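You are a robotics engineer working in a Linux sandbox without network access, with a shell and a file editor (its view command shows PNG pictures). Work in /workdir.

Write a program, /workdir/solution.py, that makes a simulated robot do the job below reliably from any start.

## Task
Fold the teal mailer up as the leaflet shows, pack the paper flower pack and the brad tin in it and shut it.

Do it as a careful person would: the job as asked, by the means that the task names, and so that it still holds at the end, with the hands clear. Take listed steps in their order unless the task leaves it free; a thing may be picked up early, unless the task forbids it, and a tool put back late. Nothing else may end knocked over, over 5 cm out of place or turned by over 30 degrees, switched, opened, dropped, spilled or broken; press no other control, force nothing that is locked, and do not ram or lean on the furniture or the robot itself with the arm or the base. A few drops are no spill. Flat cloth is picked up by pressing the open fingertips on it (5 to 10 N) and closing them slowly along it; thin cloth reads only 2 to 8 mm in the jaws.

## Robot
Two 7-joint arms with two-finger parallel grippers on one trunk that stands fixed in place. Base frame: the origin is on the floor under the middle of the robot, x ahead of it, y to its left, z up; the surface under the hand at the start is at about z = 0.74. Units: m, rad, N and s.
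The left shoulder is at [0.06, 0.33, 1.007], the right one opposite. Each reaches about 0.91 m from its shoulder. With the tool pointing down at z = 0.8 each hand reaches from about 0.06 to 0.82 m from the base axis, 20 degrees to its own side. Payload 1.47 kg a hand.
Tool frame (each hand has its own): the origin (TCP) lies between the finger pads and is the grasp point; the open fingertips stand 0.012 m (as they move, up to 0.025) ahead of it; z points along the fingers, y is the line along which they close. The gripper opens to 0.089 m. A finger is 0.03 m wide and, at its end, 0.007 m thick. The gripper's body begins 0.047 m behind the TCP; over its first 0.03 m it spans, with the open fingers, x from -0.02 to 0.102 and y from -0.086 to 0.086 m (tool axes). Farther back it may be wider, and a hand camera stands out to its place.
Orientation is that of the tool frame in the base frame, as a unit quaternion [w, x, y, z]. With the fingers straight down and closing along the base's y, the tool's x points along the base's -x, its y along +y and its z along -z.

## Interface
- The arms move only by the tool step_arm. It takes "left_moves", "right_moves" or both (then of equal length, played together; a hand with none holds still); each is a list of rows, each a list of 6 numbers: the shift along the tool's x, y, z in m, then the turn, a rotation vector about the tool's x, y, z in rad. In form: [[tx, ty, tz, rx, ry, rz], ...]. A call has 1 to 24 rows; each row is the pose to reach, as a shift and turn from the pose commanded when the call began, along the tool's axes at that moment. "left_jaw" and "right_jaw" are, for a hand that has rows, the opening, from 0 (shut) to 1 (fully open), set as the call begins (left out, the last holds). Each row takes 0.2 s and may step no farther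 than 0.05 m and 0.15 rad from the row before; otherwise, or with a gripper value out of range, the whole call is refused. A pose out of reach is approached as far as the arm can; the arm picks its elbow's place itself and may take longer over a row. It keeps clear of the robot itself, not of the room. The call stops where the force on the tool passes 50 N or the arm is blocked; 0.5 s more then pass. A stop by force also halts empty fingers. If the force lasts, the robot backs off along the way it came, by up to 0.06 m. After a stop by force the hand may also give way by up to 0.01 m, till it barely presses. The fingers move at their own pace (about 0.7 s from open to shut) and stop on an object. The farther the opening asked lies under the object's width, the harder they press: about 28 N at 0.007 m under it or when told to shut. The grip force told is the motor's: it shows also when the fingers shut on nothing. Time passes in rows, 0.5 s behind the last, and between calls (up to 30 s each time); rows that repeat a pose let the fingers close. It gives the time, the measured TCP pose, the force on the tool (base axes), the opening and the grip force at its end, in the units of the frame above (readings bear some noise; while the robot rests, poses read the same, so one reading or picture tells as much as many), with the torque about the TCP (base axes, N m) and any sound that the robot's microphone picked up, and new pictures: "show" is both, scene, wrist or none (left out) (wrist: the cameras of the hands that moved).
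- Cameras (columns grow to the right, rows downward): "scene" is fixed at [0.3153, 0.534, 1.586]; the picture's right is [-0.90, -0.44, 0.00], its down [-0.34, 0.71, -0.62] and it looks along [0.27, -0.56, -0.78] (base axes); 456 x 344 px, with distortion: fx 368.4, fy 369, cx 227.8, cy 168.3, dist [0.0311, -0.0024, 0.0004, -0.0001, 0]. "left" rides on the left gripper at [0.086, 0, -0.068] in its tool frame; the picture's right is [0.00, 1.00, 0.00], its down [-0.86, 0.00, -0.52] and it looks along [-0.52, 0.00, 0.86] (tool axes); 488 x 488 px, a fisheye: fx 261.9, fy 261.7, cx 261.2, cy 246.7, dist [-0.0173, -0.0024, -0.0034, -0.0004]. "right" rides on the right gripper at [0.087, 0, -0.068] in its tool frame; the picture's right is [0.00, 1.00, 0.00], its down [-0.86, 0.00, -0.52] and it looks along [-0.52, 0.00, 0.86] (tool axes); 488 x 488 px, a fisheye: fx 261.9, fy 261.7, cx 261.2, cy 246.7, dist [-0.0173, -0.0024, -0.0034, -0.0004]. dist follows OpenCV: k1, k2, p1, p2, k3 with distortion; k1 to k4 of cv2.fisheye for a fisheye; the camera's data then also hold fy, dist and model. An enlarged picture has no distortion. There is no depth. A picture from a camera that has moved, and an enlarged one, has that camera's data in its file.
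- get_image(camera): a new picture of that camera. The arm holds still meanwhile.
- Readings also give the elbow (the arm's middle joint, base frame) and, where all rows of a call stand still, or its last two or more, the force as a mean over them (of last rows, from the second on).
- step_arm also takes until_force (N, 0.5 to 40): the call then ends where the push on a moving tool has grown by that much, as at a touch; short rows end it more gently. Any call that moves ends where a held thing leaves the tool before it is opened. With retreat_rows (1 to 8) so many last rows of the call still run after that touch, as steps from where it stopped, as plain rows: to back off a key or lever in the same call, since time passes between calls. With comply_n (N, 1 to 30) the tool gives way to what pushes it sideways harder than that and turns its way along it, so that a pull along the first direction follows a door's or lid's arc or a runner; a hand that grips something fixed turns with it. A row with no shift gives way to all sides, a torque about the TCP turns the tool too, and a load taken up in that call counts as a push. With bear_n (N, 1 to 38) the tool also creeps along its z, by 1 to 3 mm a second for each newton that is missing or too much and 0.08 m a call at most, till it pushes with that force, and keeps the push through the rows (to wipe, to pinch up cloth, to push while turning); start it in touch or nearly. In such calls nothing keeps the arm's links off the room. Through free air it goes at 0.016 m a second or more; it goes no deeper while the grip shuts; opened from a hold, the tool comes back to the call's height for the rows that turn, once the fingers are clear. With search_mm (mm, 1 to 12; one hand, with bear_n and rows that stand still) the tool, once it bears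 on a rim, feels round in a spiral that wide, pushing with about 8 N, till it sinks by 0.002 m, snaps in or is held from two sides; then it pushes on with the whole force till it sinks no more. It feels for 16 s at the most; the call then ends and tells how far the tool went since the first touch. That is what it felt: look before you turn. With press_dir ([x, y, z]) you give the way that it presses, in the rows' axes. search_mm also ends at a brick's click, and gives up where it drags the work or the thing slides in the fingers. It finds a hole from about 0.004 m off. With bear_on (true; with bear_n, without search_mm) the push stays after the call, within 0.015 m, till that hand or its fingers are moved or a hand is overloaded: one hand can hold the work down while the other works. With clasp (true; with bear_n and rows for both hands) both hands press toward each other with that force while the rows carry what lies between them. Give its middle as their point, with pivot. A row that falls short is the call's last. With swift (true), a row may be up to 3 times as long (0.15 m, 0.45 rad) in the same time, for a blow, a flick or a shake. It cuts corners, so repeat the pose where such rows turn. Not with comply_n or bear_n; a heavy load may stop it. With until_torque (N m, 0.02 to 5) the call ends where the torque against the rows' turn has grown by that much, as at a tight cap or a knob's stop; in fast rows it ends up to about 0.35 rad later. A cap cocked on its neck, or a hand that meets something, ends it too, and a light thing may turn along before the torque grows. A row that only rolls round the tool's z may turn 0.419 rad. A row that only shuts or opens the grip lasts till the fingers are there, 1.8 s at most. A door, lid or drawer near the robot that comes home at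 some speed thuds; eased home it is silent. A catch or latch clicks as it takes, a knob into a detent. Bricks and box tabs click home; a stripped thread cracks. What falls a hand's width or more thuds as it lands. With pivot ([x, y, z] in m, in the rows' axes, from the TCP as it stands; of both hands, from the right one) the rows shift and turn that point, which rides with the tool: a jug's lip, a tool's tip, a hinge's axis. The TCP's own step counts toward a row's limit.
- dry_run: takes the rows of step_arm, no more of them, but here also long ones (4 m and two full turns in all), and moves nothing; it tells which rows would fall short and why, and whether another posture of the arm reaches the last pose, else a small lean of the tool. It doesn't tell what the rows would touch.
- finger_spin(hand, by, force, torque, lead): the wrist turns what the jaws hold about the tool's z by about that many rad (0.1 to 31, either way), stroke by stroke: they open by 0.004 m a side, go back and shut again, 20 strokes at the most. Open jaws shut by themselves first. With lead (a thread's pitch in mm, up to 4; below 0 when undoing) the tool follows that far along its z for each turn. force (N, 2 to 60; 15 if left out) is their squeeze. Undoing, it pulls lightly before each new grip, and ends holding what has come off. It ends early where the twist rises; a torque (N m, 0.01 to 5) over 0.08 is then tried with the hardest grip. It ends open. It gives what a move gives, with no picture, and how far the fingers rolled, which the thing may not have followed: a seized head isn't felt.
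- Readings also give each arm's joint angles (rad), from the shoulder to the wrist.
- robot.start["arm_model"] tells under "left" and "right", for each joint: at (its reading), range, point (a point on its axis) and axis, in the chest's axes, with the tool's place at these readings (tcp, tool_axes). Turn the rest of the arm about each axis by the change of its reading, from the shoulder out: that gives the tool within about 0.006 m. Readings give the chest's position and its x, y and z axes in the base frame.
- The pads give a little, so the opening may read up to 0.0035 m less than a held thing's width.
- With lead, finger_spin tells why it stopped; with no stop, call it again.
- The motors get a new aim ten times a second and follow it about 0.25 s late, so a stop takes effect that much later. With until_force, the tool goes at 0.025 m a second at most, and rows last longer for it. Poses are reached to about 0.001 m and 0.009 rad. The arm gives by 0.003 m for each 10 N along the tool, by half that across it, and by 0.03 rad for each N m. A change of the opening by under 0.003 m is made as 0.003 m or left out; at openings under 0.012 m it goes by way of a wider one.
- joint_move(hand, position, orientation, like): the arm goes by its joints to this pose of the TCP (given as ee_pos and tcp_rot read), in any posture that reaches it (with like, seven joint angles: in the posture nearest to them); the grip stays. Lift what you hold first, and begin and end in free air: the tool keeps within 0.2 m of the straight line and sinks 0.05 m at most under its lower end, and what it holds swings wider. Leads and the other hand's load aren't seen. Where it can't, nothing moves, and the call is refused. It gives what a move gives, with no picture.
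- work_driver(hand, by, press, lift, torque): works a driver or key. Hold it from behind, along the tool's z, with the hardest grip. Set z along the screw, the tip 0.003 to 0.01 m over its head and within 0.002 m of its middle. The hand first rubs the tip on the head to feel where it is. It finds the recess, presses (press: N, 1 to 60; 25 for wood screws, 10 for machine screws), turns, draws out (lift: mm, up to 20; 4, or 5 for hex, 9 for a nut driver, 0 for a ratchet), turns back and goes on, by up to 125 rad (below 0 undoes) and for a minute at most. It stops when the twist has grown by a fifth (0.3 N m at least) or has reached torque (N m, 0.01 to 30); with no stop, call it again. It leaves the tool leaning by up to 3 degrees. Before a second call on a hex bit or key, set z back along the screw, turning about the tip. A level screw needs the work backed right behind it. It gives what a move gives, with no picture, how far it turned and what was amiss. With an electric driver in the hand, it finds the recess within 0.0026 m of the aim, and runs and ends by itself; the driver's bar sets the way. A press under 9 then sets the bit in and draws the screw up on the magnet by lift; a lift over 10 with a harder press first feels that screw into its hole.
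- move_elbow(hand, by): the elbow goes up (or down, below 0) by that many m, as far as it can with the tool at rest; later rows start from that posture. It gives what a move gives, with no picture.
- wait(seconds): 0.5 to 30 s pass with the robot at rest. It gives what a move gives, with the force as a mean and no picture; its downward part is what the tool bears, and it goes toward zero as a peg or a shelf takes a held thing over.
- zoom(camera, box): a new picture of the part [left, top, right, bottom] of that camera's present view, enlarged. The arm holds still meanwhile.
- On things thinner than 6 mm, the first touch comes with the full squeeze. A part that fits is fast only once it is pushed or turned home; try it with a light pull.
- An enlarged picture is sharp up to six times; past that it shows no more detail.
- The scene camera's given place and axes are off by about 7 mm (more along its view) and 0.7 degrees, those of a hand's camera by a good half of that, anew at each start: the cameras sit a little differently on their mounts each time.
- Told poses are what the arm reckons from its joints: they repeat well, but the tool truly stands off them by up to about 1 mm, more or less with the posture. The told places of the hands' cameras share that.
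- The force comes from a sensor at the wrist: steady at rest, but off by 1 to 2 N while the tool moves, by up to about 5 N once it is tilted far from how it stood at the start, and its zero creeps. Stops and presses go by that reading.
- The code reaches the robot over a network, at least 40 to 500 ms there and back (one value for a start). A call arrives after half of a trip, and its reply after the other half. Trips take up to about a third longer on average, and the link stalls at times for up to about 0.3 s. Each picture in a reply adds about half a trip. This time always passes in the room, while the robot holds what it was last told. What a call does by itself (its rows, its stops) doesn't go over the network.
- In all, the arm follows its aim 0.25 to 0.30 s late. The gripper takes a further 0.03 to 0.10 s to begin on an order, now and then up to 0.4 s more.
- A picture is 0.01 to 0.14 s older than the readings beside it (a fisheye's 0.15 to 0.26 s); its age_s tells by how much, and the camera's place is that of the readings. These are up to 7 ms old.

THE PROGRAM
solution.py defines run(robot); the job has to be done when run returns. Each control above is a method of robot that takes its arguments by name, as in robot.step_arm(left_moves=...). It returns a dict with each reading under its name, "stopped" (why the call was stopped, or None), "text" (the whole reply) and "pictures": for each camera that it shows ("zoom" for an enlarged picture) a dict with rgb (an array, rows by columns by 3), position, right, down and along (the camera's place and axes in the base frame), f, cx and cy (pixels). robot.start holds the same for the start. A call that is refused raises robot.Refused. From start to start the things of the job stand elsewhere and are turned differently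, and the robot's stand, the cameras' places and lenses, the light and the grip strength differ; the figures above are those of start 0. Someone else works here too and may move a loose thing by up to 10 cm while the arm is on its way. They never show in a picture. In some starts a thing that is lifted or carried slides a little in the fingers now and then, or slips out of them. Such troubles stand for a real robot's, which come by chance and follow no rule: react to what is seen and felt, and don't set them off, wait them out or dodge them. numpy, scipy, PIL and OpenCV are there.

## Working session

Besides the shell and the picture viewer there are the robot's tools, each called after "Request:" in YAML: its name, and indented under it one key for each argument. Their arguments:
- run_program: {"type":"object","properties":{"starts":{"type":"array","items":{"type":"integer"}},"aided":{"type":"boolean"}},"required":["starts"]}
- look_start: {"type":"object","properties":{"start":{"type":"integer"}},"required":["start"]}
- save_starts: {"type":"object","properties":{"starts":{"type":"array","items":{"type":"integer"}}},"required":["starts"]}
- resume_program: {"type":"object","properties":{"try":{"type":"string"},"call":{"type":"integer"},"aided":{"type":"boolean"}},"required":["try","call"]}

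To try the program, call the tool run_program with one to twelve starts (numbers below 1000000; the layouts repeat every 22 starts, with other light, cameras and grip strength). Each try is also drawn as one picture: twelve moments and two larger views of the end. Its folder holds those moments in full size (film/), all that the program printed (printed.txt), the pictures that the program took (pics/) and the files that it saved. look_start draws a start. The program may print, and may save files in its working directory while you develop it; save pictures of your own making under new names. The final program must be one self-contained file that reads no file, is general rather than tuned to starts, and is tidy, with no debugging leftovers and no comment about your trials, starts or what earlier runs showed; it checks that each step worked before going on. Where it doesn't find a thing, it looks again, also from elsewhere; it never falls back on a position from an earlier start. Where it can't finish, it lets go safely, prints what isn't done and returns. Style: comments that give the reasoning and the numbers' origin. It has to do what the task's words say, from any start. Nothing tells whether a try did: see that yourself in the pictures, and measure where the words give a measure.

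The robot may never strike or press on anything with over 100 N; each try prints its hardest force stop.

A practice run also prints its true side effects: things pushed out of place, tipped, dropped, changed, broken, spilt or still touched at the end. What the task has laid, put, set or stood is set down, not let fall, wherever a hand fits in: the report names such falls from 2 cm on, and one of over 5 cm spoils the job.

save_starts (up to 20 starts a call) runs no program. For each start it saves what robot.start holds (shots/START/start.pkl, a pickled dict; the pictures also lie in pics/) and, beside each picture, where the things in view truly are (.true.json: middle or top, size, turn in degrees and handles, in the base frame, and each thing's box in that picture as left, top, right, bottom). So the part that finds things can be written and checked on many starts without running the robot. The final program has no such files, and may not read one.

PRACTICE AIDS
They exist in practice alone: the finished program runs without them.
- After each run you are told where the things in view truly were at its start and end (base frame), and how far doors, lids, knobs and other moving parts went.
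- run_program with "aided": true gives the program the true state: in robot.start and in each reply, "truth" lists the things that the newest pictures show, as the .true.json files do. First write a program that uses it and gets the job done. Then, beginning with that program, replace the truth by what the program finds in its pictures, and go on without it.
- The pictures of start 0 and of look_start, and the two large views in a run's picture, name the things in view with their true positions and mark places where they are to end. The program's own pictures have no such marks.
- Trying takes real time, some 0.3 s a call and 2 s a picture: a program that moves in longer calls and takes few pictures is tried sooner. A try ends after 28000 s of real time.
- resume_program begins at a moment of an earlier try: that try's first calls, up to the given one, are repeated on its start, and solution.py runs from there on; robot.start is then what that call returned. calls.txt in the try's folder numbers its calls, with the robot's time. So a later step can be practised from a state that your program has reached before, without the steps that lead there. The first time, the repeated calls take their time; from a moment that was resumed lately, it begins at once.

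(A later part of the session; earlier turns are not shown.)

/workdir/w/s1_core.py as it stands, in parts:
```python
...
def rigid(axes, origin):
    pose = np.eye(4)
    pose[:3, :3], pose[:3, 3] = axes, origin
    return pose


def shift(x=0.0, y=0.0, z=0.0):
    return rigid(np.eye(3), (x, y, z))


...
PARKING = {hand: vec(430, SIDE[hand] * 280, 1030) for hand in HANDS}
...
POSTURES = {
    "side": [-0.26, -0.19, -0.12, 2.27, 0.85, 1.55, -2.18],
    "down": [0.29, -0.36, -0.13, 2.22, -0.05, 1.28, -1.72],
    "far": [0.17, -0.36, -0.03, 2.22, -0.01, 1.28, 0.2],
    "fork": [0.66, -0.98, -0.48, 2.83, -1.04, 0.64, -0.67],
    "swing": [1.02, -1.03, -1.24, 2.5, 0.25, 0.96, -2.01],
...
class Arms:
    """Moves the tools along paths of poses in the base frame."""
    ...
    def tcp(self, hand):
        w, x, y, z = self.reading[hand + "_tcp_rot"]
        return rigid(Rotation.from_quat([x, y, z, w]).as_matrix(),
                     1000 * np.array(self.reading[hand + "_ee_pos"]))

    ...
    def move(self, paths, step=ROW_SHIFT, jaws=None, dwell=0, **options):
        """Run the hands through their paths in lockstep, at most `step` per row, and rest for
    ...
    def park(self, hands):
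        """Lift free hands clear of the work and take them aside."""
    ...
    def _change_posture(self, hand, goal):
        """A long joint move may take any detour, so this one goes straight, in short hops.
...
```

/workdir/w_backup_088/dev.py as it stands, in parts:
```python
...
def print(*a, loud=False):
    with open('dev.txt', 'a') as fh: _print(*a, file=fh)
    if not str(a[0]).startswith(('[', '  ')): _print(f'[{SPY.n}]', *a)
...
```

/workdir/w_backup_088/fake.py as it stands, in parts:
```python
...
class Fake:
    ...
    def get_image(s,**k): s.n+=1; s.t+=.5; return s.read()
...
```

```bash
cd /workdir && sed -n 300,470p w/s5_task.py; cat w/build.sh; cat w/lg.sh; cat w/pr.sh; ls runs/099_start7015 runs/099_start7015/pics | head -60
```

```text
                       jaws={hand: thing.width + 26})
        self.arms.set_jaws({hand: thing.width - 8})
        self.check_gap(hand, thing.width, 3.5)
        thing.place, thing.lean = place, lean_for(hand, place)
        return hand

    def carry_thing(self, hand, thing, place, lift):
        """Up to `lift` over the table, and across to a place."""
        self.arms.move({hand: [self.grip(thing, between, TABLE_Z + lift)
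                               for between in np.linspace(thing.place, place, 6)]}, step=20)
        self.check_gap(hand, thing.width, 3.5)
        thing.place = place

    def set_down(self, hand, thing, z):
        """By touch, since the thing may have slid down in the fingers."""
        try:
            self.arms.move({hand: [self.grip(thing, thing.place, z + 4)]}, until_force=3)
            self.arms.touch(hand, self.grip(thing, thing.place, z - 4))
        except Miss:
            if self.arms.tcp(hand)[2, 3] > z + TIP + 20:
                raise
        self.arms.set_jaws({hand: thing.width + 5})

    def set_aside(self, thing, shapes):
        """Move a thing out of the way, if it is in it."""
        if thing.place is None:
            self.search(thing)
        if not np.array_equal(self.spot_for(thing, shapes), thing.place[:2]):
            self.put_aside(self.pick(thing), thing, shapes)

    def put_aside(self, hand, thing, shapes):
        self.carry_thing(hand, thing, vec(*self.spot_for(thing, shapes), SIDE[hand] * 60), 9)
        self.set_down(hand, thing, TABLE_Z)
        self.lift_off(hand)

    def make_room(self, thing):
        """One hand draws the mailer away while the other takes a thing from its side."""
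        hand = self.hand_for(thing)
        holder = OTHER[hand]
        place = self.station("fold")
        while self.crowds(thing, {**self.shape, **place, "y": place["y"] + 15 * SIDE[hand]}):
            place["y"] -= 10 * SIDE[hand]
        self.grip_front_wall(holder, VISE, "vise")
        self.carry(holder, VISE, place)
        self.set_aside(thing, ())
        self.arms.park([hand])
        self.bring_back(holder)

    def in_tray(self, u, v, heading=0):
        return vec(*apply(frame_of(self.shape), (u, v, 0))[:2], self.shape["yaw"] + heading)

    def place_in_tray(self, thing):
        """A thing's u and v, or None if it is not known to be in the mailer."""
        if thing.place is not None:
            u, v, _ = apply(np.linalg.inv(frame_of(self.shape)), (*thing.place[:2], 0))
            if abs(u) < FLOOR_U and abs(v) < FLOOR_V:
                return u, v
        return None

    def pack(self, thing):
        if thing.place is None:
            self.search(thing)
        inside = self.place_in_tray(thing) is not None
        if not inside and self.crowds(thing, self.shape):
            self.make_room(thing)
        hand = self.hand_for(thing)
        if inside:
            self.travel({hand: thing_grip(2, 0, 0, WALL + 20, 0)}, "down", 0)
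        else:
            self.recentre()
            self.put_in(self.pick(thing), thing)
        if not self.in_slot(thing):
            self.push_to_slot(hand, thing)

    def put_in(self, hand, thing):
        """The thing stays low as long as it can, where a slip does no harm, and goes round the
        wing.  If it was taken from afar, the hand would lean into the lid, and takes it anew."""
        while thing.lean < 0:
            self.put_aside(hand, thing, ())
            hand = self.pick(thing)
        side = SIDE[hand]
        beside = self.in_tray(0, side * BESIDE, side * 20)
        self.carry_thing(hand, thing, beside, 9)
        self.carry_thing(hand, thing, self.in_tray(2, side * 150, side * 10), 9)
        self.carry_thing(hand, thing, self.in_tray(2, min(thing.slot, DROP)), WALL + 12)
        try:
            self.set_down(hand, thing, TABLE_Z + CARD)
        except Miss:
            # It has met a wall, from where it would fall.
            self.carry_thing(hand, thing, beside, WALL + 12)
            self.set_down(hand, thing, TABLE_Z)
            raise
        self.lift_off(hand, WALL + 15)

    def push_to_slot(self, hand, thing):
        """Shut fingers push the first thing on to the left, to make room for the second."""
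        u, v = self.place_in_tray(thing)

        def behind(centre, z):
            """At the height of the thing's top, each of the shut fingers is 13 thick."""
            return thing_grip(u, centre - thing.width / 2 - 13, 0, z, 0)

        self.move({hand: [behind(v - 7, WALL + 20)]}, jaws={hand: 0}, dwell=2)
        self.move({hand: [behind(v - 7, CARD), behind(thing.slot, CARD)]}, until_force=6)
        self.move({hand: [behind(thing.slot - 4, z) for z in (CARD, WALL + 20)]}, step=20)

    def in_slot(self, thing):
        """In the mailer and, if it is to be pushed aside there, far enough."""
        place = self.place_in_tray(thing)
        return place is not None and (thing.slot <= DROP or place[1] > thing.slot - 6)

    def packed(self, thing):
        """Look into the mailer from just over the top of its upright flap."""
        hand = "left" if thing.slot > 0 else "right"
        over = frame_of(self.shape) @ thing_grip(15, 2 * thing.slot, 0, 235, 0)
        thing.place = thing.find(self.views_from({hand: over}, "down"), TABLE_Z + CARD, self.edge)
        self.arms.park([hand])
        return self.in_slot(thing)

    # -- Front and back wall ----------------------------------------------------------------

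    def bring_to_edge(self):
        """Friction alone doesn't move the blank truly, so two shut tips, down on the table, cage
        it by opposite corners and carry it."""
        way = self.way_to(self.station("edge"))
        for thing in self.things:
            self.set_aside(thing, way + [{**self.shape, **self.station("fold")}])
        self.look()
        # The blank lags by the cage's play.
        goal = self.station("edge")
        goal["x"] += np.clip(goal["x"] - self.shape["x"], -3, 3)
        way = self.way_to(goal)

        def corners(end, clearance, heights):
            return {hand: corner_pose(hand, end * SIDE[hand], clearance, heights[hand])
                    for hand in HANDS}

        def level(z):
            return dict.fromkeys(HANDS, z)

        def strain(end):
            tips = {hand: (frame_of(self.shape) @ pose)[:2, 3]
                    for hand, pose in corners(end, 6, level(0)).items()}
            return max(np.linalg.norm(tip - SHOULDER[hand])
                       + 1000 * (tip[0] < self.edge + 5) for hand, tip in tips.items())

        def go(clearance, heights, **options):
            self.move({hand: [pose] for hand, pose in corners(end, clearance, heights).items()},
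                      **options)

        def tip_height(hand):
            return apply(self.arms.tcp(hand), TIP * Z)[2] - TABLE_Z

        end = min((1, -1), key=strain)
        self.travel(corners(end, 6, level(40)), "far", 0)
        go(6, level(7), until_force=5)
        # The arms stand off their told places by up to 1, so each feels for the table itself.
        table = {}
        for hand, pose in corners(end, 6, level(-6)).items():
            self.arms.touch(hand, frame_of(self.shape) @ pose)
            table[hand] = tip_height(hand)
            if table[hand] > 0.6 * CARD:
                raise Miss(f"the {hand} hand has come down on the card")
            self.lift_off(hand, 7)
        # Card slips under a tip that hovers or squeezes it.  So the tips are sent 1 deeper, where
        # they bear 3 N, and the cage has play till it has come to rest.
        heights = {hand: table[hand] - 1 for hand in HANDS}
        go(6, heights, step=4)
        for shape in way:
            self.shape = shape
            go(2, heights, step=5)
#!/bin/bash
# build.sh            -> final program ; build.sh dev [K=V ...] -> with logging ; RUN=dir FROM=step resumes
cd /workdir; cat w/s1_core.py w/s2_mailer.py w/s3_vision.py w/s4_poses.py w/s5_task.py > solution.py
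if [ "$1" = dev ]; then cat w/dev.py >> solution.py; shift; for kv in "$@"; do echo "$kv" >> solution.py; done
if [ -n "$FROM" ]; then python3 - >> solution.py <<P
import glob,pickle,sys
b=open(glob.glob('/workdir/runs/${RUN}*')[0]+'/state_'+'$FROM'.replace(' ','_')+'.pkl','rb').read()
print('FROM =',repr('$FROM')); print('STATE =',repr(b)); print('resume at',pickle.loads(b)['n'],file=sys.stderr)
P
fi; fi
echo "$POST" >> solution.py; [ -z "$POST" ] && sed -i '$ d' solution.py
python3 -m py_compile solution.py
#!/bin/bash
# lg.sh [from to] : log lines of the newest run (or RUN=nnn) without the travel calls
cd /workdir; d=$(ls -dt runs/${RUN}*/ | head -1); echo $d
if [ -z "$1" ]; then cut -c1-250 $d/dev.txt; else awk -v a=$1 -v b=$2 '$1>=a && $1<=b' $d/log.txt | if [ -z "$ALL" ]; then grep -v -E '^[0-9]+ [sj] ([a-z_>]*travel|travel>_change_post|[a-z_]*>park) [^|]*(\|\| .*)?$'; else cat; fi | cut -c1-${W:-200}; fi
#!/bin/bash
# pr.sh probe.py K=V...  (RUN, FROM in env)
cd /workdir; p=$1; shift; w/build.sh dev "CHEAT=False" "run=run_probe" "$@"; cat $p >> solution.py
runs/099_start7015:
calls.txt
film
film.png
pics
printed.txt
solution.py

runs/099_start7015/pics:
000_left.json
000_left.png
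000_right.json
000_right.png
000_scene.json
000_scene.png
009_left.json
009_left.png
010_right.json
010_right.png
019_left.json
019_left.png
020_right.json
020_right.png
026_left.json
026_left.png
027_right.json
027_right.png
067_left.json
067_left.png
068_right.json
068_right.png
095_left.json
095_left.png
096_right.json
096_right.png
143_left.json
143_left.png
144_right.json
144_right.png
187_left.json
187_left.png
188_right.json
188_right.png
232_left.json
232_left.png
233_right.json
233_right.png
277_left.json
277_left.png
278_right.json
278_right.png
297_left.json
297_left.png
298_right.json
298_right.png
325_left.json
325_left.png
326_right.json
326_right.png
340_left.json
```

```bash
cd /workdir; cat w/dev.py | head -120; sed -n 55,70p runs/099_start7015/calls.txt
```

```text
# ======================= development only =======================
import pickle, sys, time as _time
CHEAT = False
_print = print
def print(*a, loud=False):
    with open('dev.txt', 'a') as fh: _print(*a, file=fh)
    if not str(a[0]).startswith(('[', '  ')): _print(f'[{SPY.n}]', *a)
FROM = None      # name of the step to begin with when resuming
UNTIL = None
np.set_printoptions(precision=1, suppress=True, linewidth=200)
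TN = {'tuck flap': 'flap', 'left lid wing': 'left wing', 'right lid wing': 'right wing'}
short = lambda k: ''.join(w[0] for w in k.split()).upper() if ' ' in k else k


class Spy:
    def __init__(s, robot):
        s.r = robot; s.Refused = robot.Refused; s.start = robot.start; s.n = 0; s.T = {}; s.fresh = set(); s.note(robot.start)
        s.pics = []
    def note(s, r):
        t = r.get('truth')
        if t:
            for x in (t['things'] if isinstance(t, dict) else t):
                k = x['name'].replace('teal mailer ', ''); k = TN.get(k, k); s.T[k] = x; s.fresh.add(k)
    def __getattr__(s, name):
        def call(**k):
            if name != 'get_image': s.fresh = set()
            r = getattr(s.r, name)(**k); s.n += 1; s.note(r)
            if name == 'get_image': s.pics.append((k['camera'], r['pictures'][k['camera']]))
            else:
                f = sys._getframe(); o = []
                while f:
                    if f.f_code.co_filename == __file__ and f.f_code.co_name not in ('call', '_call', 'run', '<lambda>', 'move'): o.append(f.f_code.co_name[:12])
                    f = f.f_back
                job = s.job; out = f'{s.n} {name[0]} ' + '>'.join([x for i,x in enumerate(o) if x not in o[:i]][:2][::-1])
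                F = frame_of(job.shape) if job.shape else np.eye(4)
                for h in HANDS:
                    if h + '_moves' in k or k.get('hand') == h or np.abs(r[h + '_wrist_force']).max() > 4:
                        w, x, y, z = r[h + '_tcp_rot']; T = rigid(Rotation.from_quat([x, y, z, w]).as_matrix(), 1000 * np.array(r[h + '_ee_pos']))
                        out += f" {h[0].upper()}{apply(np.linalg.inv(F) @ T, TIP * Z)} F{np.array(r[h + '_wrist_force'])} g{1000 * r[h + '_finger_gap']:.1f} e{np.linalg.norm((T - job.arms.aim[h])[:3, 3]):.1f}"
                        if name == 'joint_move': out += f" q{np.round(r[h + '_joint angles'], 2).tolist()}"
                        with open('q.txt', 'a') as fh: fh.write(f"{s.n} {h} {POST_NOW.get(h)} {'>'.join(o[::-1])} " + ' '.join(f'{v:.2f}' for v in list(r[h + '_joint angles']) + list(r[h + '_elbow'])) + '\n')
                x = [l for l in r['text'].split('\n') if not l.startswith(('left_', 'right_', 'chest', 'time', 'taken', 'stops so')) and l.strip() and 'joints allow' not in l]
                if x: out += ' | ' + ' '.join(x)[:200]
                if s.fresh: out += ' || ' + s.brief()
                with open('log.txt', 'a') as fh: fh.write(' '.join(out.split()).replace('[ ', '[').replace(' ]', ']') + '\n')
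            return r
        return call
    def brief(s):
        m = s.T.get('teal mailer'); o = ''
        if 'teal mailer' in s.fresh: o = f"M({1000*m['centre'][0]:.0f},{1000*m['centre'][1]:.0f},{wrap(m['yaw']+90):.0f},t{m['tilt']}) "
        return o + ' '.join(f"{short(k)}={v['now']:.0f}" for k, v in s.T.items() if k in s.fresh and abs(v.get('now', 0)) > .9)
    def shape(s, old):
        m = s.T['teal mailer']; out = dict(old)
        out.update(x=1000 * m['centre'][0], y=1000 * m['centre'][1], yaw=wrap(m['yaw'] + 90))
        for pair in ('outer wall', 'wall top', 'back ear'):
            a, b = 'left ' + pair, 'right ' + pair
            if a in s.fresh and b in s.fresh and pair == 'outer wall':
                d = np.array(s.T[a]['pivot']) - s.T[b]['pivot']; out['yaw'] = np.degrees(np.arctan2(d[1], d[0])) - 90
        for k in out:
            if k in s.fresh and 'now' in s.T[k]: out[k] = s.T[k]['now']
        return out


class DevJob(Job):
    def record(s, kind, before, joints=()):
        spy = s.arms.robot; true = spy.shape(s.shape) if spy.T else None
        pickle.dump(dict(kind=kind, pics=spy.pics, before=before, after=s.shape, true=true, T=spy.T, fresh=spy.fresh, joints=joints, mounts=s.mounts, edge=s.edge), open(f'look{spy.n:03d}.pkl', 'wb')); spy.pics = []
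        names = PLACE + tuple(joints)
        if true: print(f'[{spy.n}] {kind}', ' '.join(f"{short(k)}={true[k]:.0f}({s.shape[k] - true[k]:+.1f}{'' if k in spy.fresh or k in PLACE else '?'})" for k in names))
        else: print(f'[{spy.n}] {kind}', ' '.join(f"{short(k)}={s.shape[k]:.1f}" for k in names))
        if CHEAT and true: s.shape = true
    def survey(s):
        if FROM is None:
            super().survey(); s.record('survey', None); T = s.arms.robot.T
            print('  edge', s.edge, s.mounts, [(t.place, t.name in T and T[t.name]['centre'][:2], t.name in T and T[t.name]['yaw']) for t in s.things])
        else:
            st = pickle.loads(STATE); s.shape, s.edge, s.mounts = st['shape'], st['edge'], st['mounts']
            for t, p in zip(s.things, st['places']): t.place = p
    def look(s, joints=()):
        before = dict(s.shape)
        try: super().look(joints)
        except Failure:
            if not (CHEAT and s.arms.robot.T): raise
            print('  LOST')
        finally: s.record('look', before, tuple(joints))
    def glance(s, joints):
        before = dict(s.shape); e = s.shape = super().glance(joints)
        s.record('wall', before, joints); s.shape = before
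        return e
    def steps(s):
        on = FROM is None
        for step in super().steps():
            on = on or step[0] == FROM
            if not on: continue
            print(f'[{s.arms.robot.n}] == {step[0]}')
            pickle.dump(dict(shape={k: float(v) for k, v in s.shape.items()}, edge=s.edge, mounts=s.mounts, places=[t.place for t in s.things], n=s.arms.robot.n), open(f"state_{step[0].replace(' ', '_')}.pkl", 'wb'))
            yield step
            if step[0] == UNTIL: return


POST_NOW = {}
_cp = Arms._change_posture
def _cp_logged(a, hand, goal):
    POST_NOW[hand] = '-'; _cp(a, hand, goal); POST_NOW[hand] = ([k for k, v in POSTURES.items() if np.allclose(v, goal)] + ['?'])[0]
Arms._change_posture = _cp_logged
_find = Thing.find
def _find_logged(thing, views, z, edge, *a):
    p = _find(thing, views, z, edge, *a); spy = SPY; t = spy.T.get(thing.name)
    if len(spy.pics) <= 2:
        pickle.dump(dict(kind='thing', name=thing.name, pics=spy.pics, T=spy.T, fresh=spy.fresh, mounts=spy.job.mounts, z=z), open(f'thing{spy.n:03d}.pkl', 'wb')); spy.pics = []
    true = t and vec(1000 * t['centre'][0], 1000 * t['centre'][1], wrap(t['yaw'], 180))
    print(f'[{spy.n}]   {thing.name}', p, '' if t is None or p is None else (p - true) * (1, 1, thing.oblong))
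    return true if CHEAT and t and thing.name in spy.fresh else p
Thing.find = _find_logged


def run(robot):
    global SPY
55 96.4 s joint_move
56 98.7 s joint_move
57 101.8 s step_arm
58 103.4 s step_arm
59 105.9 s step_arm
60 107.7 s step_arm
61 109.2 s step_arm
62 110.4 s step_arm
63 112.2 s step_arm
64 113.5 s step_arm
65 114.7 s step_arm
66 116.3 s step_arm
67 117.7 s step_arm
68 119.4 s step_arm
69 121.8 s step_arm
70 122.9 s joint_move
```

```bash
cd /workdir
cat w/s1_core.py > solution.py && cat >> solution.py <<'E'


def run(robot):
    np.set_printoptions(precision=2, suppress=True)
    a = Arms(robot)
    def show(tag):
        r = a.reading
        print(tag, r['time'], a.tcp('right')[:3, 3], np.array(r['right_wrist_force']), np.array(r['right_torque']), 'aim', a.aim['right'][:3, 3])
    show('start')
    print(robot.start['text'][-300:])
    hand = 'right'; force = 22
    for _ in range(3):
        missing = force - a.reading[hand + "_wrist_force"][2]
        a.move({hand: [shift(z=-0.3 * missing) @ a.aim[hand]]}, step=2, dwell=1)
        show('step')
    try:
        a.move({hand: [a.aim[hand]]}, dwell=4, bear_n=force, bear_on=True, press_dir=(-a.aim[hand][2, :3]).tolist())
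    except Miss as m:
        print('MISS', m)
    show('bear')
    print([l for l in a.reading['text'].splitlines() if not l.startswith(('left_', 'right_', 'chest'))])
    a.reading = robot.wait(seconds=1); show('wait')
E
```

```text
(no output)
```

Request:
resume_program:
  try: "099_start7015"
  call: 59

```text
start 7015: the program ran to its end; ended at 114 s after 5 calls; force stops 0; side effects: mailer is still touched; picture: runs/100_start7015/film.png
truly, at the start (base frame, m): teal mailer middle [0.613, 0.073, 0.741], turned -68.0 degrees; paper flower pack middle [0.646, 0.316, 0.749], turned -109.0 degrees; teal mailer inside top [0.617, 0.074, 0.743], turned -68.0 degrees; brad tin middle [0.66, -0.322, 0.749], turned -154.0 degrees; teal mailer left inner wall middle [0.544, 0.245, 0.741], turned to 0.0 degrees (shut 90.0, open 0.0); teal mailer left wall top middle [0.557, 0.215, 0.741], turned to 0.0 degrees (shut 90.0, open 0.0); teal mailer left outer wall middle [0.569, 0.183, 0.741], turned to -0.0 degrees (shut 90.0, open 0.0); teal mailer right front ear middle [0.577, -0.059, 0.741], turned to -0.0 degrees (shut 90.0, open 0.0); teal mailer left front ear middle [0.496, 0.143, 0.741], turned to -0.0 degrees (shut 90.0, open 0.0); teal mailer left back ear middle [0.65, 0.204, 0.741], turned to 0.0 degrees (shut 90.0, open 0.0); teal mailer front wall middle [0.536, 0.042, 0.741], turned to 0.0 degrees (shut 90.0, open 0.0); teal mailer right outer wall middle [0.658, -0.038, 0.741], turned to -0.0 degrees (shut 90.0, open 0.0); teal mailer right wall top middle [0.67, -0.069, 0.741], turned to 0.0 degrees (shut 90.0, open 0.0); teal mailer right inner wall middle [0.682, -0.1, 0.741], turned to 0.0 degrees (shut 90.0, open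 0.0); teal mailer left lid wing middle [0.731, 0.227, 0.741], turned to 0.0 degrees (shut 90.0, open 0.0); teal mailer back wall middle [0.692, 0.104, 0.741], turned to -0.0 degrees (shut 90.0, open 0.0)
truly, at the end (base frame, m): teal mailer middle [0.501, -0.001, 0.741], turned -88.0 degrees; paper flower pack middle [0.646, 0.316, 0.749], turned -109.0 degrees; teal mailer inside top [0.505, -0.001, 0.743], turned -88.0 degrees; brad tin middle [0.66, -0.322, 0.749], turned -154.0 degrees; teal mailer right outer wall middle [0.504, -0.12, 0.741], turned to 0.0 degrees (shut 90.0, open 0.0); teal mailer back wall middle [0.585, 0.001, 0.741], turned to 0.0 degrees (shut 90.0, open 0.0); teal mailer right back ear middle [0.587, -0.107, 0.741], turned to 0.0 degrees (shut 90.0, open 0.0); teal mailer right wall top middle [0.505, -0.154, 0.742], turned to -0.0 degrees (shut 90.0, open 0.0); teal mailer front wall middle [0.418, -0.003, 0.741], turned to -0.0 degrees (shut 90.0, open 0.0); teal mailer right front ear middle [0.422, -0.112, 0.741], turned to 0.0 degrees (shut 90.0, open 0.0); teal mailer right inner wall middle [0.506, -0.187, 0.742], turned to -0.0 degrees (shut 90.0, open 0.0); teal mailer right lid wing middle [0.671, -0.096, 0.742], turned to 0.0 degrees (shut 90.0, open 0.0); teal mailer lid middle [0.668, 0.004, 0.742], turned to -0.0 degrees (shut 90.0, open 0.0); teal mailer left outer wall middle [0.498, 0.118, 0.742], turned to 0.1 degrees (shut 90.0, open 0.0); teal mailer left back ear middle [0.581, 0.11, 0.742], turned to 0.3 degrees (shut 90.0, open 0.0); teal mailer left front ear middle [0.416, 0.105, 0.742], turned to 0.0 degrees (shut 90.0, open 0.0)
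truly, parts that move: teal mailer left inner wall turns from 90 (shut) to 0 (open) degrees: 0 at the start, 0 to 0 on the way, -0 at the end; teal mailer left wall top turns from 90 (shut) to 0 (open) degrees: 0 at the start, 0 to 0 on the way, 0 at the end; teal mailer left outer wall turns from 90 (shut) to 0 (open) degrees: -0 at the start, -0 to 0.1 on the way, 0.1 at the end; teal mailer right front ear turns from 90 (shut) to 0 (open) degrees: -0 at the start, -0 to 0.1 on the way, 0 at the end; teal mailer left front ear turns from 90 (shut) to 0 (open) degrees: -0 at the start, -0 to -0 on the way, 0 at the end; teal mailer left back ear turns from 90 (shut) to 0 (open) degrees: 0 at the start, 0 to 0.3 on the way, 0.3 at the end; teal mailer front wall turns from 90 (shut) to 0 (open) degrees: 0 at the start, -0.1 to 0 on the way, -0 at the end; teal mailer right outer wall turns from 90 (shut) to 0 (open) degrees: -0 at the start, -0 to -0 on the way, 0 at the end
start 105.9 [515.6 -51.5 767.2] [0.2 0.2 1. ] [-0.02  0.02 -0.01] aim [515.6 -51.5 767.2]
 the tool's z of: [3.316, -4.189]
chest position: [0.0001, 0.0001, 1.0072]
chest axes: [[1.0, 0.0, 0.0], [0.0, 1.0, 0.0], [0.0, 0.0, 1.0]]
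stopped in row 8 (right hand): the force on the tool changed by as much as was asked; the commanded pose now lies on the row's line, as far along as the tool got
step 107.7 [516.  -51.3 766.6] [-4.4 -2.4 11.5] [-0.05  0.09 -0.01] aim [515.6 -51.5 760.9]
step 109.2 [516.  -51.3 766.4] [-5.1 -2.8 16.5] [-0.03  0.1  -0.02] aim [515.6  -51.5  757.75]
step 110.4 [516.1 -51.3 766.3] [-5.7 -3.3 18.4] [-0.04  0.17 -0.01] aim [515.6 -51.5 756.1]
bear 112.2 [516.2 -51.2 766.3] [-7.6 -4.6 22.2] [-0.02  0.2   0.  ] aim [515.6 -51.5 756.1]
['time: 112.2', "right joints allow a turn about the tool's z of: [3.316, -4.189]"]
wait 114.0 [516.3 -51.2 766.3] [-7.4 -4.3 22.1] [-0.05  0.21  0.  ] aim [515.6 -51.5 756.1]
```

```bash
cd /workdir && cat w/s1_core.py > solution.py && cat >> solution.py <<'E'


def run(robot):
    np.set_printoptions(precision=2, suppress=True)
    a = Arms(robot)
    def show(tag):
        r = a.reading
        print(tag, r['time'], a.tcp('right')[:3, 3], np.array(r['right_wrist_force']), np.array(r['right_torque']), 'L', a.tcp('left')[:3, 3], np.array(r['left_wrist_force']))
        print([l for l in a.reading['text'].splitlines() if not l.startswith(('left_', 'right_', 'chest', 'time')) and 'joints allow' not in l])
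    show('start')
    print(robot.start['right_joint angles'], robot.start['right_elbow'])
    try:
        a.park(['left'])
    except Miss as m:
        print('MISS', m)
    show('park')
    a.reading = robot.wait(seconds=1); show('wait')
E
```

```text
(no output)
```

Request:
resume_program:
  try: "099_start7015"
  call: 63

```text
start 7015: the program ran to its end; ended at 115 s after 2 calls; force stops 1, the hardest at 50 N; side effects: mailer is still touched; picture: runs/101_start7015/film.png
truly, at the start (base frame, m): teal mailer middle [0.613, 0.073, 0.741], turned -68.0 degrees; paper flower pack middle [0.646, 0.316, 0.749], turned -109.0 degrees; teal mailer inside top [0.617, 0.074, 0.743], turned -68.0 degrees; brad tin middle [0.66, -0.322, 0.749], turned -154.0 degrees; teal mailer left inner wall middle [0.544, 0.245, 0.741], turned to 0.0 degrees (shut 90.0, open 0.0); teal mailer left wall top middle [0.557, 0.215, 0.741], turned to 0.0 degrees (shut 90.0, open 0.0); teal mailer left outer wall middle [0.569, 0.183, 0.741], turned to -0.0 degrees (shut 90.0, open 0.0); teal mailer right front ear middle [0.577, -0.059, 0.741], turned to -0.0 degrees (shut 90.0, open 0.0); teal mailer left front ear middle [0.496, 0.143, 0.741], turned to -0.0 degrees (shut 90.0, open 0.0); teal mailer left back ear middle [0.65, 0.204, 0.741], turned to 0.0 degrees (shut 90.0, open 0.0); teal mailer front wall middle [0.536, 0.042, 0.741], turned to 0.0 degrees (shut 90.0, open 0.0); teal mailer right outer wall middle [0.658, -0.038, 0.741], turned to -0.0 degrees (shut 90.0, open 0.0); teal mailer right wall top middle [0.67, -0.069, 0.741], turned to 0.0 degrees (shut 90.0, open 0.0); teal mailer right inner wall middle [0.682, -0.1, 0.741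], turned to 0.0 degrees (shut 90.0, open 0.0); teal mailer left lid wing middle [0.731, 0.227, 0.741], turned to 0.0 degrees (shut 90.0, open 0.0); teal mailer back wall middle [0.692, 0.104, 0.741], turned to -0.0 degrees (shut 90.0, open 0.0)
truly, at the end (base frame, m): teal mailer middle [0.505, 0.001, 0.741], turned -88.0 degrees; paper flower pack middle [0.646, 0.316, 0.749], turned -109.0 degrees; teal mailer inside top [0.509, 0.001, 0.743], turned -88.0 degrees; brad tin middle [0.66, -0.322, 0.749], turned -154.0 degrees; teal mailer right outer wall middle [0.508, -0.118, 0.742], turned to 0.0 degrees (shut 90.0, open 0.0); teal mailer back wall middle [0.589, 0.004, 0.741], turned to 0.0 degrees (shut 90.0, open 0.0); teal mailer right back ear middle [0.591, -0.105, 0.742], turned to 0.0 degrees (shut 90.0, open 0.0); teal mailer right wall top middle [0.509, -0.152, 0.742], turned to -0.0 degrees (shut 90.0, open 0.0); teal mailer front wall middle [0.421, -0.001, 0.741], turned to -0.0 degrees (shut 90.0, open 0.0); teal mailer right front ear middle [0.426, -0.11, 0.742], turned to 0.1 degrees (shut 90.0, open 0.0); teal mailer right inner wall middle [0.51, -0.185, 0.742], turned to -0.0 degrees (shut 90.0, open 0.0); teal mailer right lid wing middle [0.675, -0.093, 0.742], turned to 0.0 degrees (shut 90.0, open 0.0); teal mailer lid middle [0.671, 0.006, 0.741], turned to -0.0 degrees (shut 90.0, open 0.0); teal mailer left outer wall middle [0.501, 0.12, 0.742], turned to 0.0 degrees (shut 90.0, open 0.0); teal mailer left back ear middle [0.584, 0.112, 0.742], turned to 0.3 degrees (shut 90.0, open 0.0); teal mailer left front ear middle [0.419, 0.107, 0.742], turned to 0.0 degrees (shut 90.0, open 0.0)
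truly, parts that move: teal mailer left inner wall turns from 90 (shut) to 0 (open) degrees: 0 at the start, 0 to 0 on the way, 0 at the end; teal mailer left wall top turns from 90 (shut) to 0 (open) degrees: 0 at the start, 0 to 0 on the way, 0 at the end; teal mailer left outer wall turns from 90 (shut) to 0 (open) degrees: -0 at the start, -0 to 0.1 on the way, 0 at the end; teal mailer right front ear turns from 90 (shut) to 0 (open) degrees: -0 at the start, -0 to 0.1 on the way, 0.1 at the end; teal mailer left front ear turns from 90 (shut) to 0 (open) degrees: -0 at the start, -0 to -0 on the way, 0 at the end; teal mailer left back ear turns from 90 (shut) to 0 (open) degrees: 0 at the start, 0 to 0.3 on the way, 0.3 at the end; teal mailer front wall turns from 90 (shut) to 0 (open) degrees: 0 at the start, -0.1 to 0 on the way, -0 at the end; teal mailer right outer wall turns from 90 (shut) to 0 (open) degrees: -0 at the start, -0 to -0 on the way, 0 at the end
start 112.2 [516.  -51.3 766.2] [-7.4 -4.6 22.2] [-0.02  0.22 -0.01] L [509.2 221.9 942. ] [ 1.6 -1.  -1.4]
[]
[0.323, 0.476, 0.178, 2.089, 0.339, 0.489, 0.154] [0.2278, -0.2641, 1.2441]
MISS stopped in row 3 (right hand): the force on the tool passed its limit at 50 N (the readings are from after the stop); the commanded pose is now the measured one
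park 113.5 [515.8 -52.  767.6] [ 0.1 -1.4  3.1] [-0.01 -0.02 -0.02] L [502.6 227.  950.5] [0.  1.  0.4]
['stops so far: 1, the hardest at 50 N', 'stopped in row 3 (right hand): the force on the tool passed its limit at 50 N (the readings are from after the stop); the commanded pose is now the measured one']
wait 115.3 [517.3 -50.5 767.2] [-0.5  0.4  3.7] [-0.11  0.01 -0.01] L [502.6 225.1 947.3] [ 1.6 -1.4 -1.2]
['stops so far: 1, the hardest at 50 N']
```

```bash
cd /workdir && cat w/s1_core.py > solution.py && cat >> solution.py <<'E'


def run(robot):
    np.set_printoptions(precision=2, suppress=True)
    a = Arms(robot)
    def show(tag):
        r = a.reading
        print(tag, r['time'], a.tcp('right')[:3, 3], np.array(r['right_wrist_force']), 'L', a.tcp('left')[:3, 3], 1000*np.array(r['chest position']), np.array(r['right_joint angles']), [l[:90] for l in a.reading['text'].splitlines() if not l.startswith(('left_', 'right_', 'chest', 'time')) and 'joints allow' not in l])
    show('start')
    home = a.aim['left'].copy()
    try:
        a.reading = robot.wait(seconds=1); show('wait')
        a.move({'left': [home]}, dwell=4); show('still')
        for step in (5, 15, 30, 45):
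            a.move({'left': [rigid(home[:3, :3], PARKING['left'])]}, step=step); show(f'park {step}')
            a.move({'left': [home]}, step=step); show(f'back {step}')
    except Miss as m:
        show('miss')
E
```

```text
(no output)
```

Request:
resume_program:
  try: "099_start7015"
  call: 63

```text
start 7015: the program ran to its end; ended at 143 s after 12 calls; force stops 0; side effects: mailer is still touched; picture: runs/102_start7015/film.png
truly, at the start (base frame, m): teal mailer middle [0.613, 0.073, 0.741], turned -68.0 degrees; paper flower pack middle [0.646, 0.316, 0.749], turned -109.0 degrees; teal mailer inside top [0.617, 0.074, 0.743], turned -68.0 degrees; brad tin middle [0.66, -0.322, 0.749], turned -154.0 degrees; teal mailer left inner wall middle [0.544, 0.245, 0.741], turned to 0.0 degrees (shut 90.0, open 0.0); teal mailer left wall top middle [0.557, 0.215, 0.741], turned to 0.0 degrees (shut 90.0, open 0.0); teal mailer left outer wall middle [0.569, 0.183, 0.741], turned to -0.0 degrees (shut 90.0, open 0.0); teal mailer right front ear middle [0.577, -0.059, 0.741], turned to -0.0 degrees (shut 90.0, open 0.0); teal mailer left front ear middle [0.496, 0.143, 0.741], turned to -0.0 degrees (shut 90.0, open 0.0); teal mailer left back ear middle [0.65, 0.204, 0.741], turned to 0.0 degrees (shut 90.0, open 0.0); teal mailer front wall middle [0.536, 0.042, 0.741], turned to 0.0 degrees (shut 90.0, open 0.0); teal mailer right outer wall middle [0.658, -0.038, 0.741], turned to -0.0 degrees (shut 90.0, open 0.0); teal mailer right wall top middle [0.67, -0.069, 0.741], turned to 0.0 degrees (shut 90.0, open 0.0); teal mailer right inner wall middle [0.682, -0.1, 0.741], turned to 0.0 degrees (shut 90.0, open 0.0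); teal mailer left lid wing middle [0.731, 0.227, 0.741], turned to 0.0 degrees (shut 90.0, open 0.0); teal mailer back wall middle [0.692, 0.104, 0.741], turned to -0.0 degrees (shut 90.0, open 0.0)
truly, at the end (base frame, m): teal mailer middle [0.502, 0.0, 0.741], turned -88.0 degrees; paper flower pack middle [0.646, 0.316, 0.749], turned -109.0 degrees; teal mailer inside top [0.506, 0.0, 0.743], turned -88.0 degrees; brad tin middle [0.66, -0.322, 0.749], turned -154.0 degrees; teal mailer right outer wall middle [0.505, -0.119, 0.741], turned to 0.0 degrees (shut 90.0, open 0.0); teal mailer back wall middle [0.586, 0.002, 0.741], turned to 0.0 degrees (shut 90.0, open 0.0); teal mailer right back ear middle [0.588, -0.107, 0.742], turned to 0.0 degrees (shut 90.0, open 0.0); teal mailer right wall top middle [0.506, -0.153, 0.742], turned to -0.0 degrees (shut 90.0, open 0.0); teal mailer front wall middle [0.418, -0.003, 0.741], turned to 0.0 degrees (shut 90.0, open 0.0); teal mailer right front ear middle [0.422, -0.111, 0.742], turned to 0.0 degrees (shut 90.0, open 0.0); teal mailer right inner wall middle [0.507, -0.187, 0.742], turned to -0.0 degrees (shut 90.0, open 0.0); teal mailer right lid wing middle [0.671, -0.095, 0.742], turned to 0.0 degrees (shut 90.0, open 0.0); teal mailer lid middle [0.668, 0.004, 0.742], turned to -0.0 degrees (shut 90.0, open 0.0); teal mailer left outer wall middle [0.499, 0.119, 0.742], turned to 0.0 degrees (shut 90.0, open 0.0); teal mailer left back ear middle [0.581, 0.11, 0.742], turned to 0.3 degrees (shut 90.0, open 0.0); teal mailer left front ear middle [0.416, 0.106, 0.742], turned to 0.0 degrees (shut 90.0, open 0.0)
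truly, parts that move: teal mailer left inner wall turns from 90 (shut) to 0 (open) degrees: 0 at the start, 0 to 0 on the way, 0 at the end; teal mailer left wall top turns from 90 (shut) to 0 (open) degrees: 0 at the start, 0 to 0 on the way, 0 at the end; teal mailer left outer wall turns from 90 (shut) to 0 (open) degrees: -0 at the start, -0 to 0.1 on the way, 0 at the end; teal mailer right front ear turns from 90 (shut) to 0 (open) degrees: -0 at the start, -0 to -0 on the way, 0 at the end; teal mailer left front ear turns from 90 (shut) to 0 (open) degrees: -0 at the start, -0 to -0 on the way, 0 at the end; teal mailer left back ear turns from 90 (shut) to 0 (open) degrees: 0 at the start, 0 to 0.3 on the way, 0.3 at the end; teal mailer front wall turns from 90 (shut) to 0 (open) degrees: 0 at the start, -0.1 to 0 on the way, 0 at the end; teal mailer right outer wall turns from 90 (shut) to 0 (open) degrees: -0 at the start, -0 to -0 on the way, 0 at the end
start 112.2 [516.  -51.3 766.2] [-7.4 -4.6 22.2] L [509.2 221.9 942. ] [  -0.4    0.  1007.2] [0.32 0.48 0.18 2.09 0.34 0.49 0.15] []
wait 114.0 [516.1 -51.2 766.2] [-7.1 -4.3 22.4] L [509.2 221.9 942. ] [  -0.4    0.  1007.2] [0.32 0.48 0.18 2.09 0.34 0.49 0.15] []
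still 115.8 [516.2 -51.2 766.2] [-6.7 -4.3 22. ] L [509.2 221.9 942. ] [  -0.4    0.  1007.2] [0.32 0.48 0.18 2.09 0.34 0.49 0.15] []
park 5 123.0 [516.5 -51.  766.2] [-6.3 -3.8 21.8] L [ 430.4  280.6 1030. ] [  -0.4    0.1 1007.2] [0.32 0.48 0.18 2.09 0.34 0.49 0.15] []
back 5 130.0 [516.7 -50.9 766.3] [-5.7 -3.6 21.4] L [509.8 222.  942.4] [  -0.3    0.1 1007.2] [0.32 0.48 0.18 2.09 0.34 0.49 0.15] []
park 15 132.8 [516.8 -50.9 766.3] [-5.3 -3.6 21.1] L [ 430.2  280.2 1029.9] [  -0.3    0.1 1007.2] [0.32 0.48 0.18 2.09 0.34 0.49 0.15] []
back 15 135.4 [516.9 -50.8 766.3] [-5.1 -3.3 21.1] L [509.4 221.3 941.8] [  -0.3    0.  1007.2] [0.32 0.48 0.18 2.09 0.34 0.49 0.15] []
park 30 138.0 [517.  -50.8 766.3] [-4.9 -3.1 20.7] L [ 430.9  280.4 1029.9] [  -0.3    0.1 1007.2] [0.32 0.48 0.18 2.09 0.34 0.48 0.15] []
back 30 139.9 [517.  -50.7 766.3] [-4.8 -2.9 20.6] L [510.  221.8 941.7] [  -0.3    0.1 1007.2] [0.32 0.48 0.18 2.09 0.34 0.48 0.15] []
park 45 141.3 [517.1 -50.7 766.3] [-5.  -3.7 21.5] L [ 430.8  279.6 1029.8] [  -0.4    0.1 1007.2] [0.32 0.48 0.18 2.09 0.34 0.48 0.15] []
back 45 143.0 [517.1 -50.7 766.3] [-5.5 -3.  22.2] L [510.4 222.  941.4] [  -0.3    0.1 1007.2] [0.32 0.48 0.18 2.09 0.34 0.48 0.15] []
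```

```bash
cd /workdir && cat w/s1_core.py > solution.py && cat >> solution.py <<'E'


def run(robot):
    np.set_printoptions(precision=2, suppress=True)
    a = Arms(robot)
    def show(tag):
        r = a.reading
        print(tag, r['time'], a.tcp('right')[:3, 3], np.array(r['right_wrist_force']), 'L', a.tcp('left')[:3, 3], [l[:90] for l in a.reading['text'].splitlines() if not l.startswith(('left_', 'right_', 'chest', 'time')) and 'joints allow' not in l])
    show('start')
    home = a.aim['left'].copy(); hand = 'right'
    try:
        for _ in range(4):
            missing = 22 - a.reading[hand + "_wrist_force"][2]
            a.move({hand: [shift(z=-0.3 * missing) @ a.aim[hand]]}, step=2, dwell=1)
            show('step')
        for k in range(3):
            a.park(['left']); show('park')
            a.move({'left': [home]}); show('back')
        a.park(['left']); show('park')
        a._change_posture('left', np.array(POSTURES['fork'])); show('posture')
        a.reading = robot.wait(seconds=20); show('wait')
        robot.get_image(camera='left')
        a.reading = robot.wait(seconds=1); show('wait')
        a.move({hand: [shift(z=32) @ a.aim[hand]]}, step=15); show('lift'); print(a.aim[hand][:3, 3])
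    except Miss as m:
        show('miss')
E
```

```text
(no output)
```

Request:
resume_program:
  try: "099_start7015"
  call: 59

```text
start 7015: the program ran to its end; ended at 159 s after 19 calls; force stops 0; side effects: none; picture: runs/103_start7015/film.png
truly, at the start (base frame, m): teal mailer middle [0.613, 0.073, 0.741], turned -68.0 degrees; paper flower pack middle [0.646, 0.316, 0.749], turned -109.0 degrees; teal mailer inside top [0.617, 0.074, 0.743], turned -68.0 degrees; brad tin middle [0.66, -0.322, 0.749], turned -154.0 degrees; teal mailer left inner wall middle [0.544, 0.245, 0.741], turned to 0.0 degrees (shut 90.0, open 0.0); teal mailer left wall top middle [0.557, 0.215, 0.741], turned to 0.0 degrees (shut 90.0, open 0.0); teal mailer left outer wall middle [0.569, 0.183, 0.741], turned to -0.0 degrees (shut 90.0, open 0.0); teal mailer right front ear middle [0.577, -0.059, 0.741], turned to -0.0 degrees (shut 90.0, open 0.0); teal mailer left front ear middle [0.496, 0.143, 0.741], turned to -0.0 degrees (shut 90.0, open 0.0); teal mailer left back ear middle [0.65, 0.204, 0.741], turned to 0.0 degrees (shut 90.0, open 0.0); teal mailer front wall middle [0.536, 0.042, 0.741], turned to 0.0 degrees (shut 90.0, open 0.0); teal mailer right outer wall middle [0.658, -0.038, 0.741], turned to -0.0 degrees (shut 90.0, open 0.0); teal mailer right wall top middle [0.67, -0.069, 0.741], turned to 0.0 degrees (shut 90.0, open 0.0); teal mailer right inner wall middle [0.682, -0.1, 0.741], turned to 0.0 degrees (shut 90.0, open 0.0); teal mailer left lid wing middle [0.731, 0.227, 0.741], turned to 0.0 degrees (shut 90.0, open 0.0); teal mailer back wall middle [0.692, 0.104, 0.741], turned to -0.0 degrees (shut 90.0,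 open 0.0)
truly, at the end (base frame, m): teal mailer middle [0.502, -0.001, 0.742], turned -88.0 degrees; paper flower pack middle [0.646, 0.316, 0.749], turned -109.0 degrees; teal mailer inside top [0.506, 0.0, 0.743], turned -88.0 degrees; brad tin middle [0.66, -0.322, 0.749], turned -154.0 degrees; teal mailer right outer wall middle [0.505, -0.119, 0.742], turned to 0.0 degrees (shut 90.0, open 0.0); teal mailer back wall middle [0.586, 0.002, 0.742], turned to 0.0 degrees (shut 90.0, open 0.0); teal mailer right back ear middle [0.587, -0.107, 0.742], turned to 0.0 degrees (shut 90.0, open 0.0); teal mailer right wall top middle [0.506, -0.153, 0.742], turned to -0.0 degrees (shut 90.0, open 0.0); teal mailer front wall middle [0.418, -0.003, 0.742], turned to 0.0 degrees (shut 90.0, open 0.0); teal mailer right front ear middle [0.422, -0.111, 0.742], turned to 0.0 degrees (shut 90.0, open 0.0); teal mailer right inner wall middle [0.507, -0.187, 0.742], turned to -0.0 degrees (shut 90.0, open 0.0); teal mailer right lid wing middle [0.671, -0.095, 0.742], turned to 0.0 degrees (shut 90.0, open 0.0); teal mailer lid middle [0.668, 0.004, 0.742], turned to -0.0 degrees (shut 90.0, open 0.0); teal mailer left outer wall middle [0.499, 0.118, 0.742], turned to -0.0 degrees (shut 90.0, open 0.0); teal mailer left back ear middle [0.581, 0.11, 0.742], turned to 0.3 degrees (shut 90.0, open 0.0); teal mailer left front ear middle [0.416, 0.106, 0.742], turned to 0.0 degrees (shut 90.0, open 0.0)
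truly, parts that move: teal mailer left inner wall turns from 90 (shut) to 0 (open) degrees: 0 at the start, 0 to 0 on the way, 0 at the end; teal mailer left wall top turns from 90 (shut) to 0 (open) degrees: 0 at the start, 0 to 0 on the way, 0 at the end; teal mailer left outer wall turns from 90 (shut) to 0 (open) degrees: -0 at the start, -0 to 0.1 on the way, -0 at the end; teal mailer right front ear turns from 90 (shut) to 0 (open) degrees: -0 at the start, -0 to -0 on the way, 0 at the end; teal mailer left front ear turns from 90 (shut) to 0 (open) degrees: -0 at the start, -0 to -0 on the way, 0 at the end; teal mailer left back ear turns from 90 (shut) to 0 (open) degrees: 0 at the start, 0 to 0.3 on the way, 0.3 at the end; teal mailer front wall turns from 90 (shut) to 0 (open) degrees: 0 at the start, -0.1 to 0 on the way, 0 at the end; teal mailer right outer wall turns from 90 (shut) to 0 (open) degrees: -0 at the start, -0 to -0 on the way, 0 at the end
start 105.9 [515.6 -51.5 767.2] [0.2 0.2 1. ] L [509.6 222.  941.7] ['stopped in row 8 (right hand): the force on the tool changed by as much as was asked; the ']
step 107.7 [516.  -51.3 766.6] [-4.4 -2.4 11.5] L [509.4 222.  941.8] []
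step 109.2 [516.  -51.3 766.4] [-5.1 -2.8 16.5] L [509.3 221.9 941.9] []
step 110.4 [516.1 -51.3 766.3] [-5.7 -3.3 18.4] L [509.3 221.9 941.9] []
step 111.6 [516.1 -51.3 766.3] [-6.5 -3.9 20.4] L [509.2 221.9 941.9] []
park 114.0 [516.5 -50.9 766.2] [-6.2 -3.9 20.2] L [ 430.5  280.1 1030.2] []
back 116.2 [516.7 -50.8 766.2] [-5.7 -3.7 19.8] L [509.3 222.7 941.6] []
park 118.6 [516.8 -50.8 766.2] [-5.5 -3.3 19.7] L [ 430.4  279.8 1029.5] []
back 120.8 [516.9 -50.7 766.2] [-5.6 -3.5 20.4] L [509.8 222.4 942.8] []
park 123.3 [517.  -50.6 766.2] [-5.  -3.5 19.7] L [ 430.4  280.7 1030.5] []
back 125.5 [517.2 -50.7 766.2] [-4.5 -3.  19.1] L [509.3 222.2 942.1] []
park 127.9 [517.3 -50.6 766.2] [-5.  -3.2 19.8] L [ 431.1  280.4 1029.4] []
posture 134.5 [517.5 -50.5 766.2] [-4.2 -2.7 19.2] L [ 430.2  280.6 1031.5] []
wait 155.2 [517.8 -50.4 766.3] [-3.3 -2.2 18.4] L [ 430.2  280.9 1031.4] []
wait 157.5 [517.8 -50.4 766.3] [-3.4 -2.3 18.6] L [ 430.2  280.9 1031.4] []
lift 158.9 [514.8 -52.  786.4] [-0.1  0.   0.3] L [ 430.6  280.9 1031.3] []
[515.6  -51.5  787.02]
```

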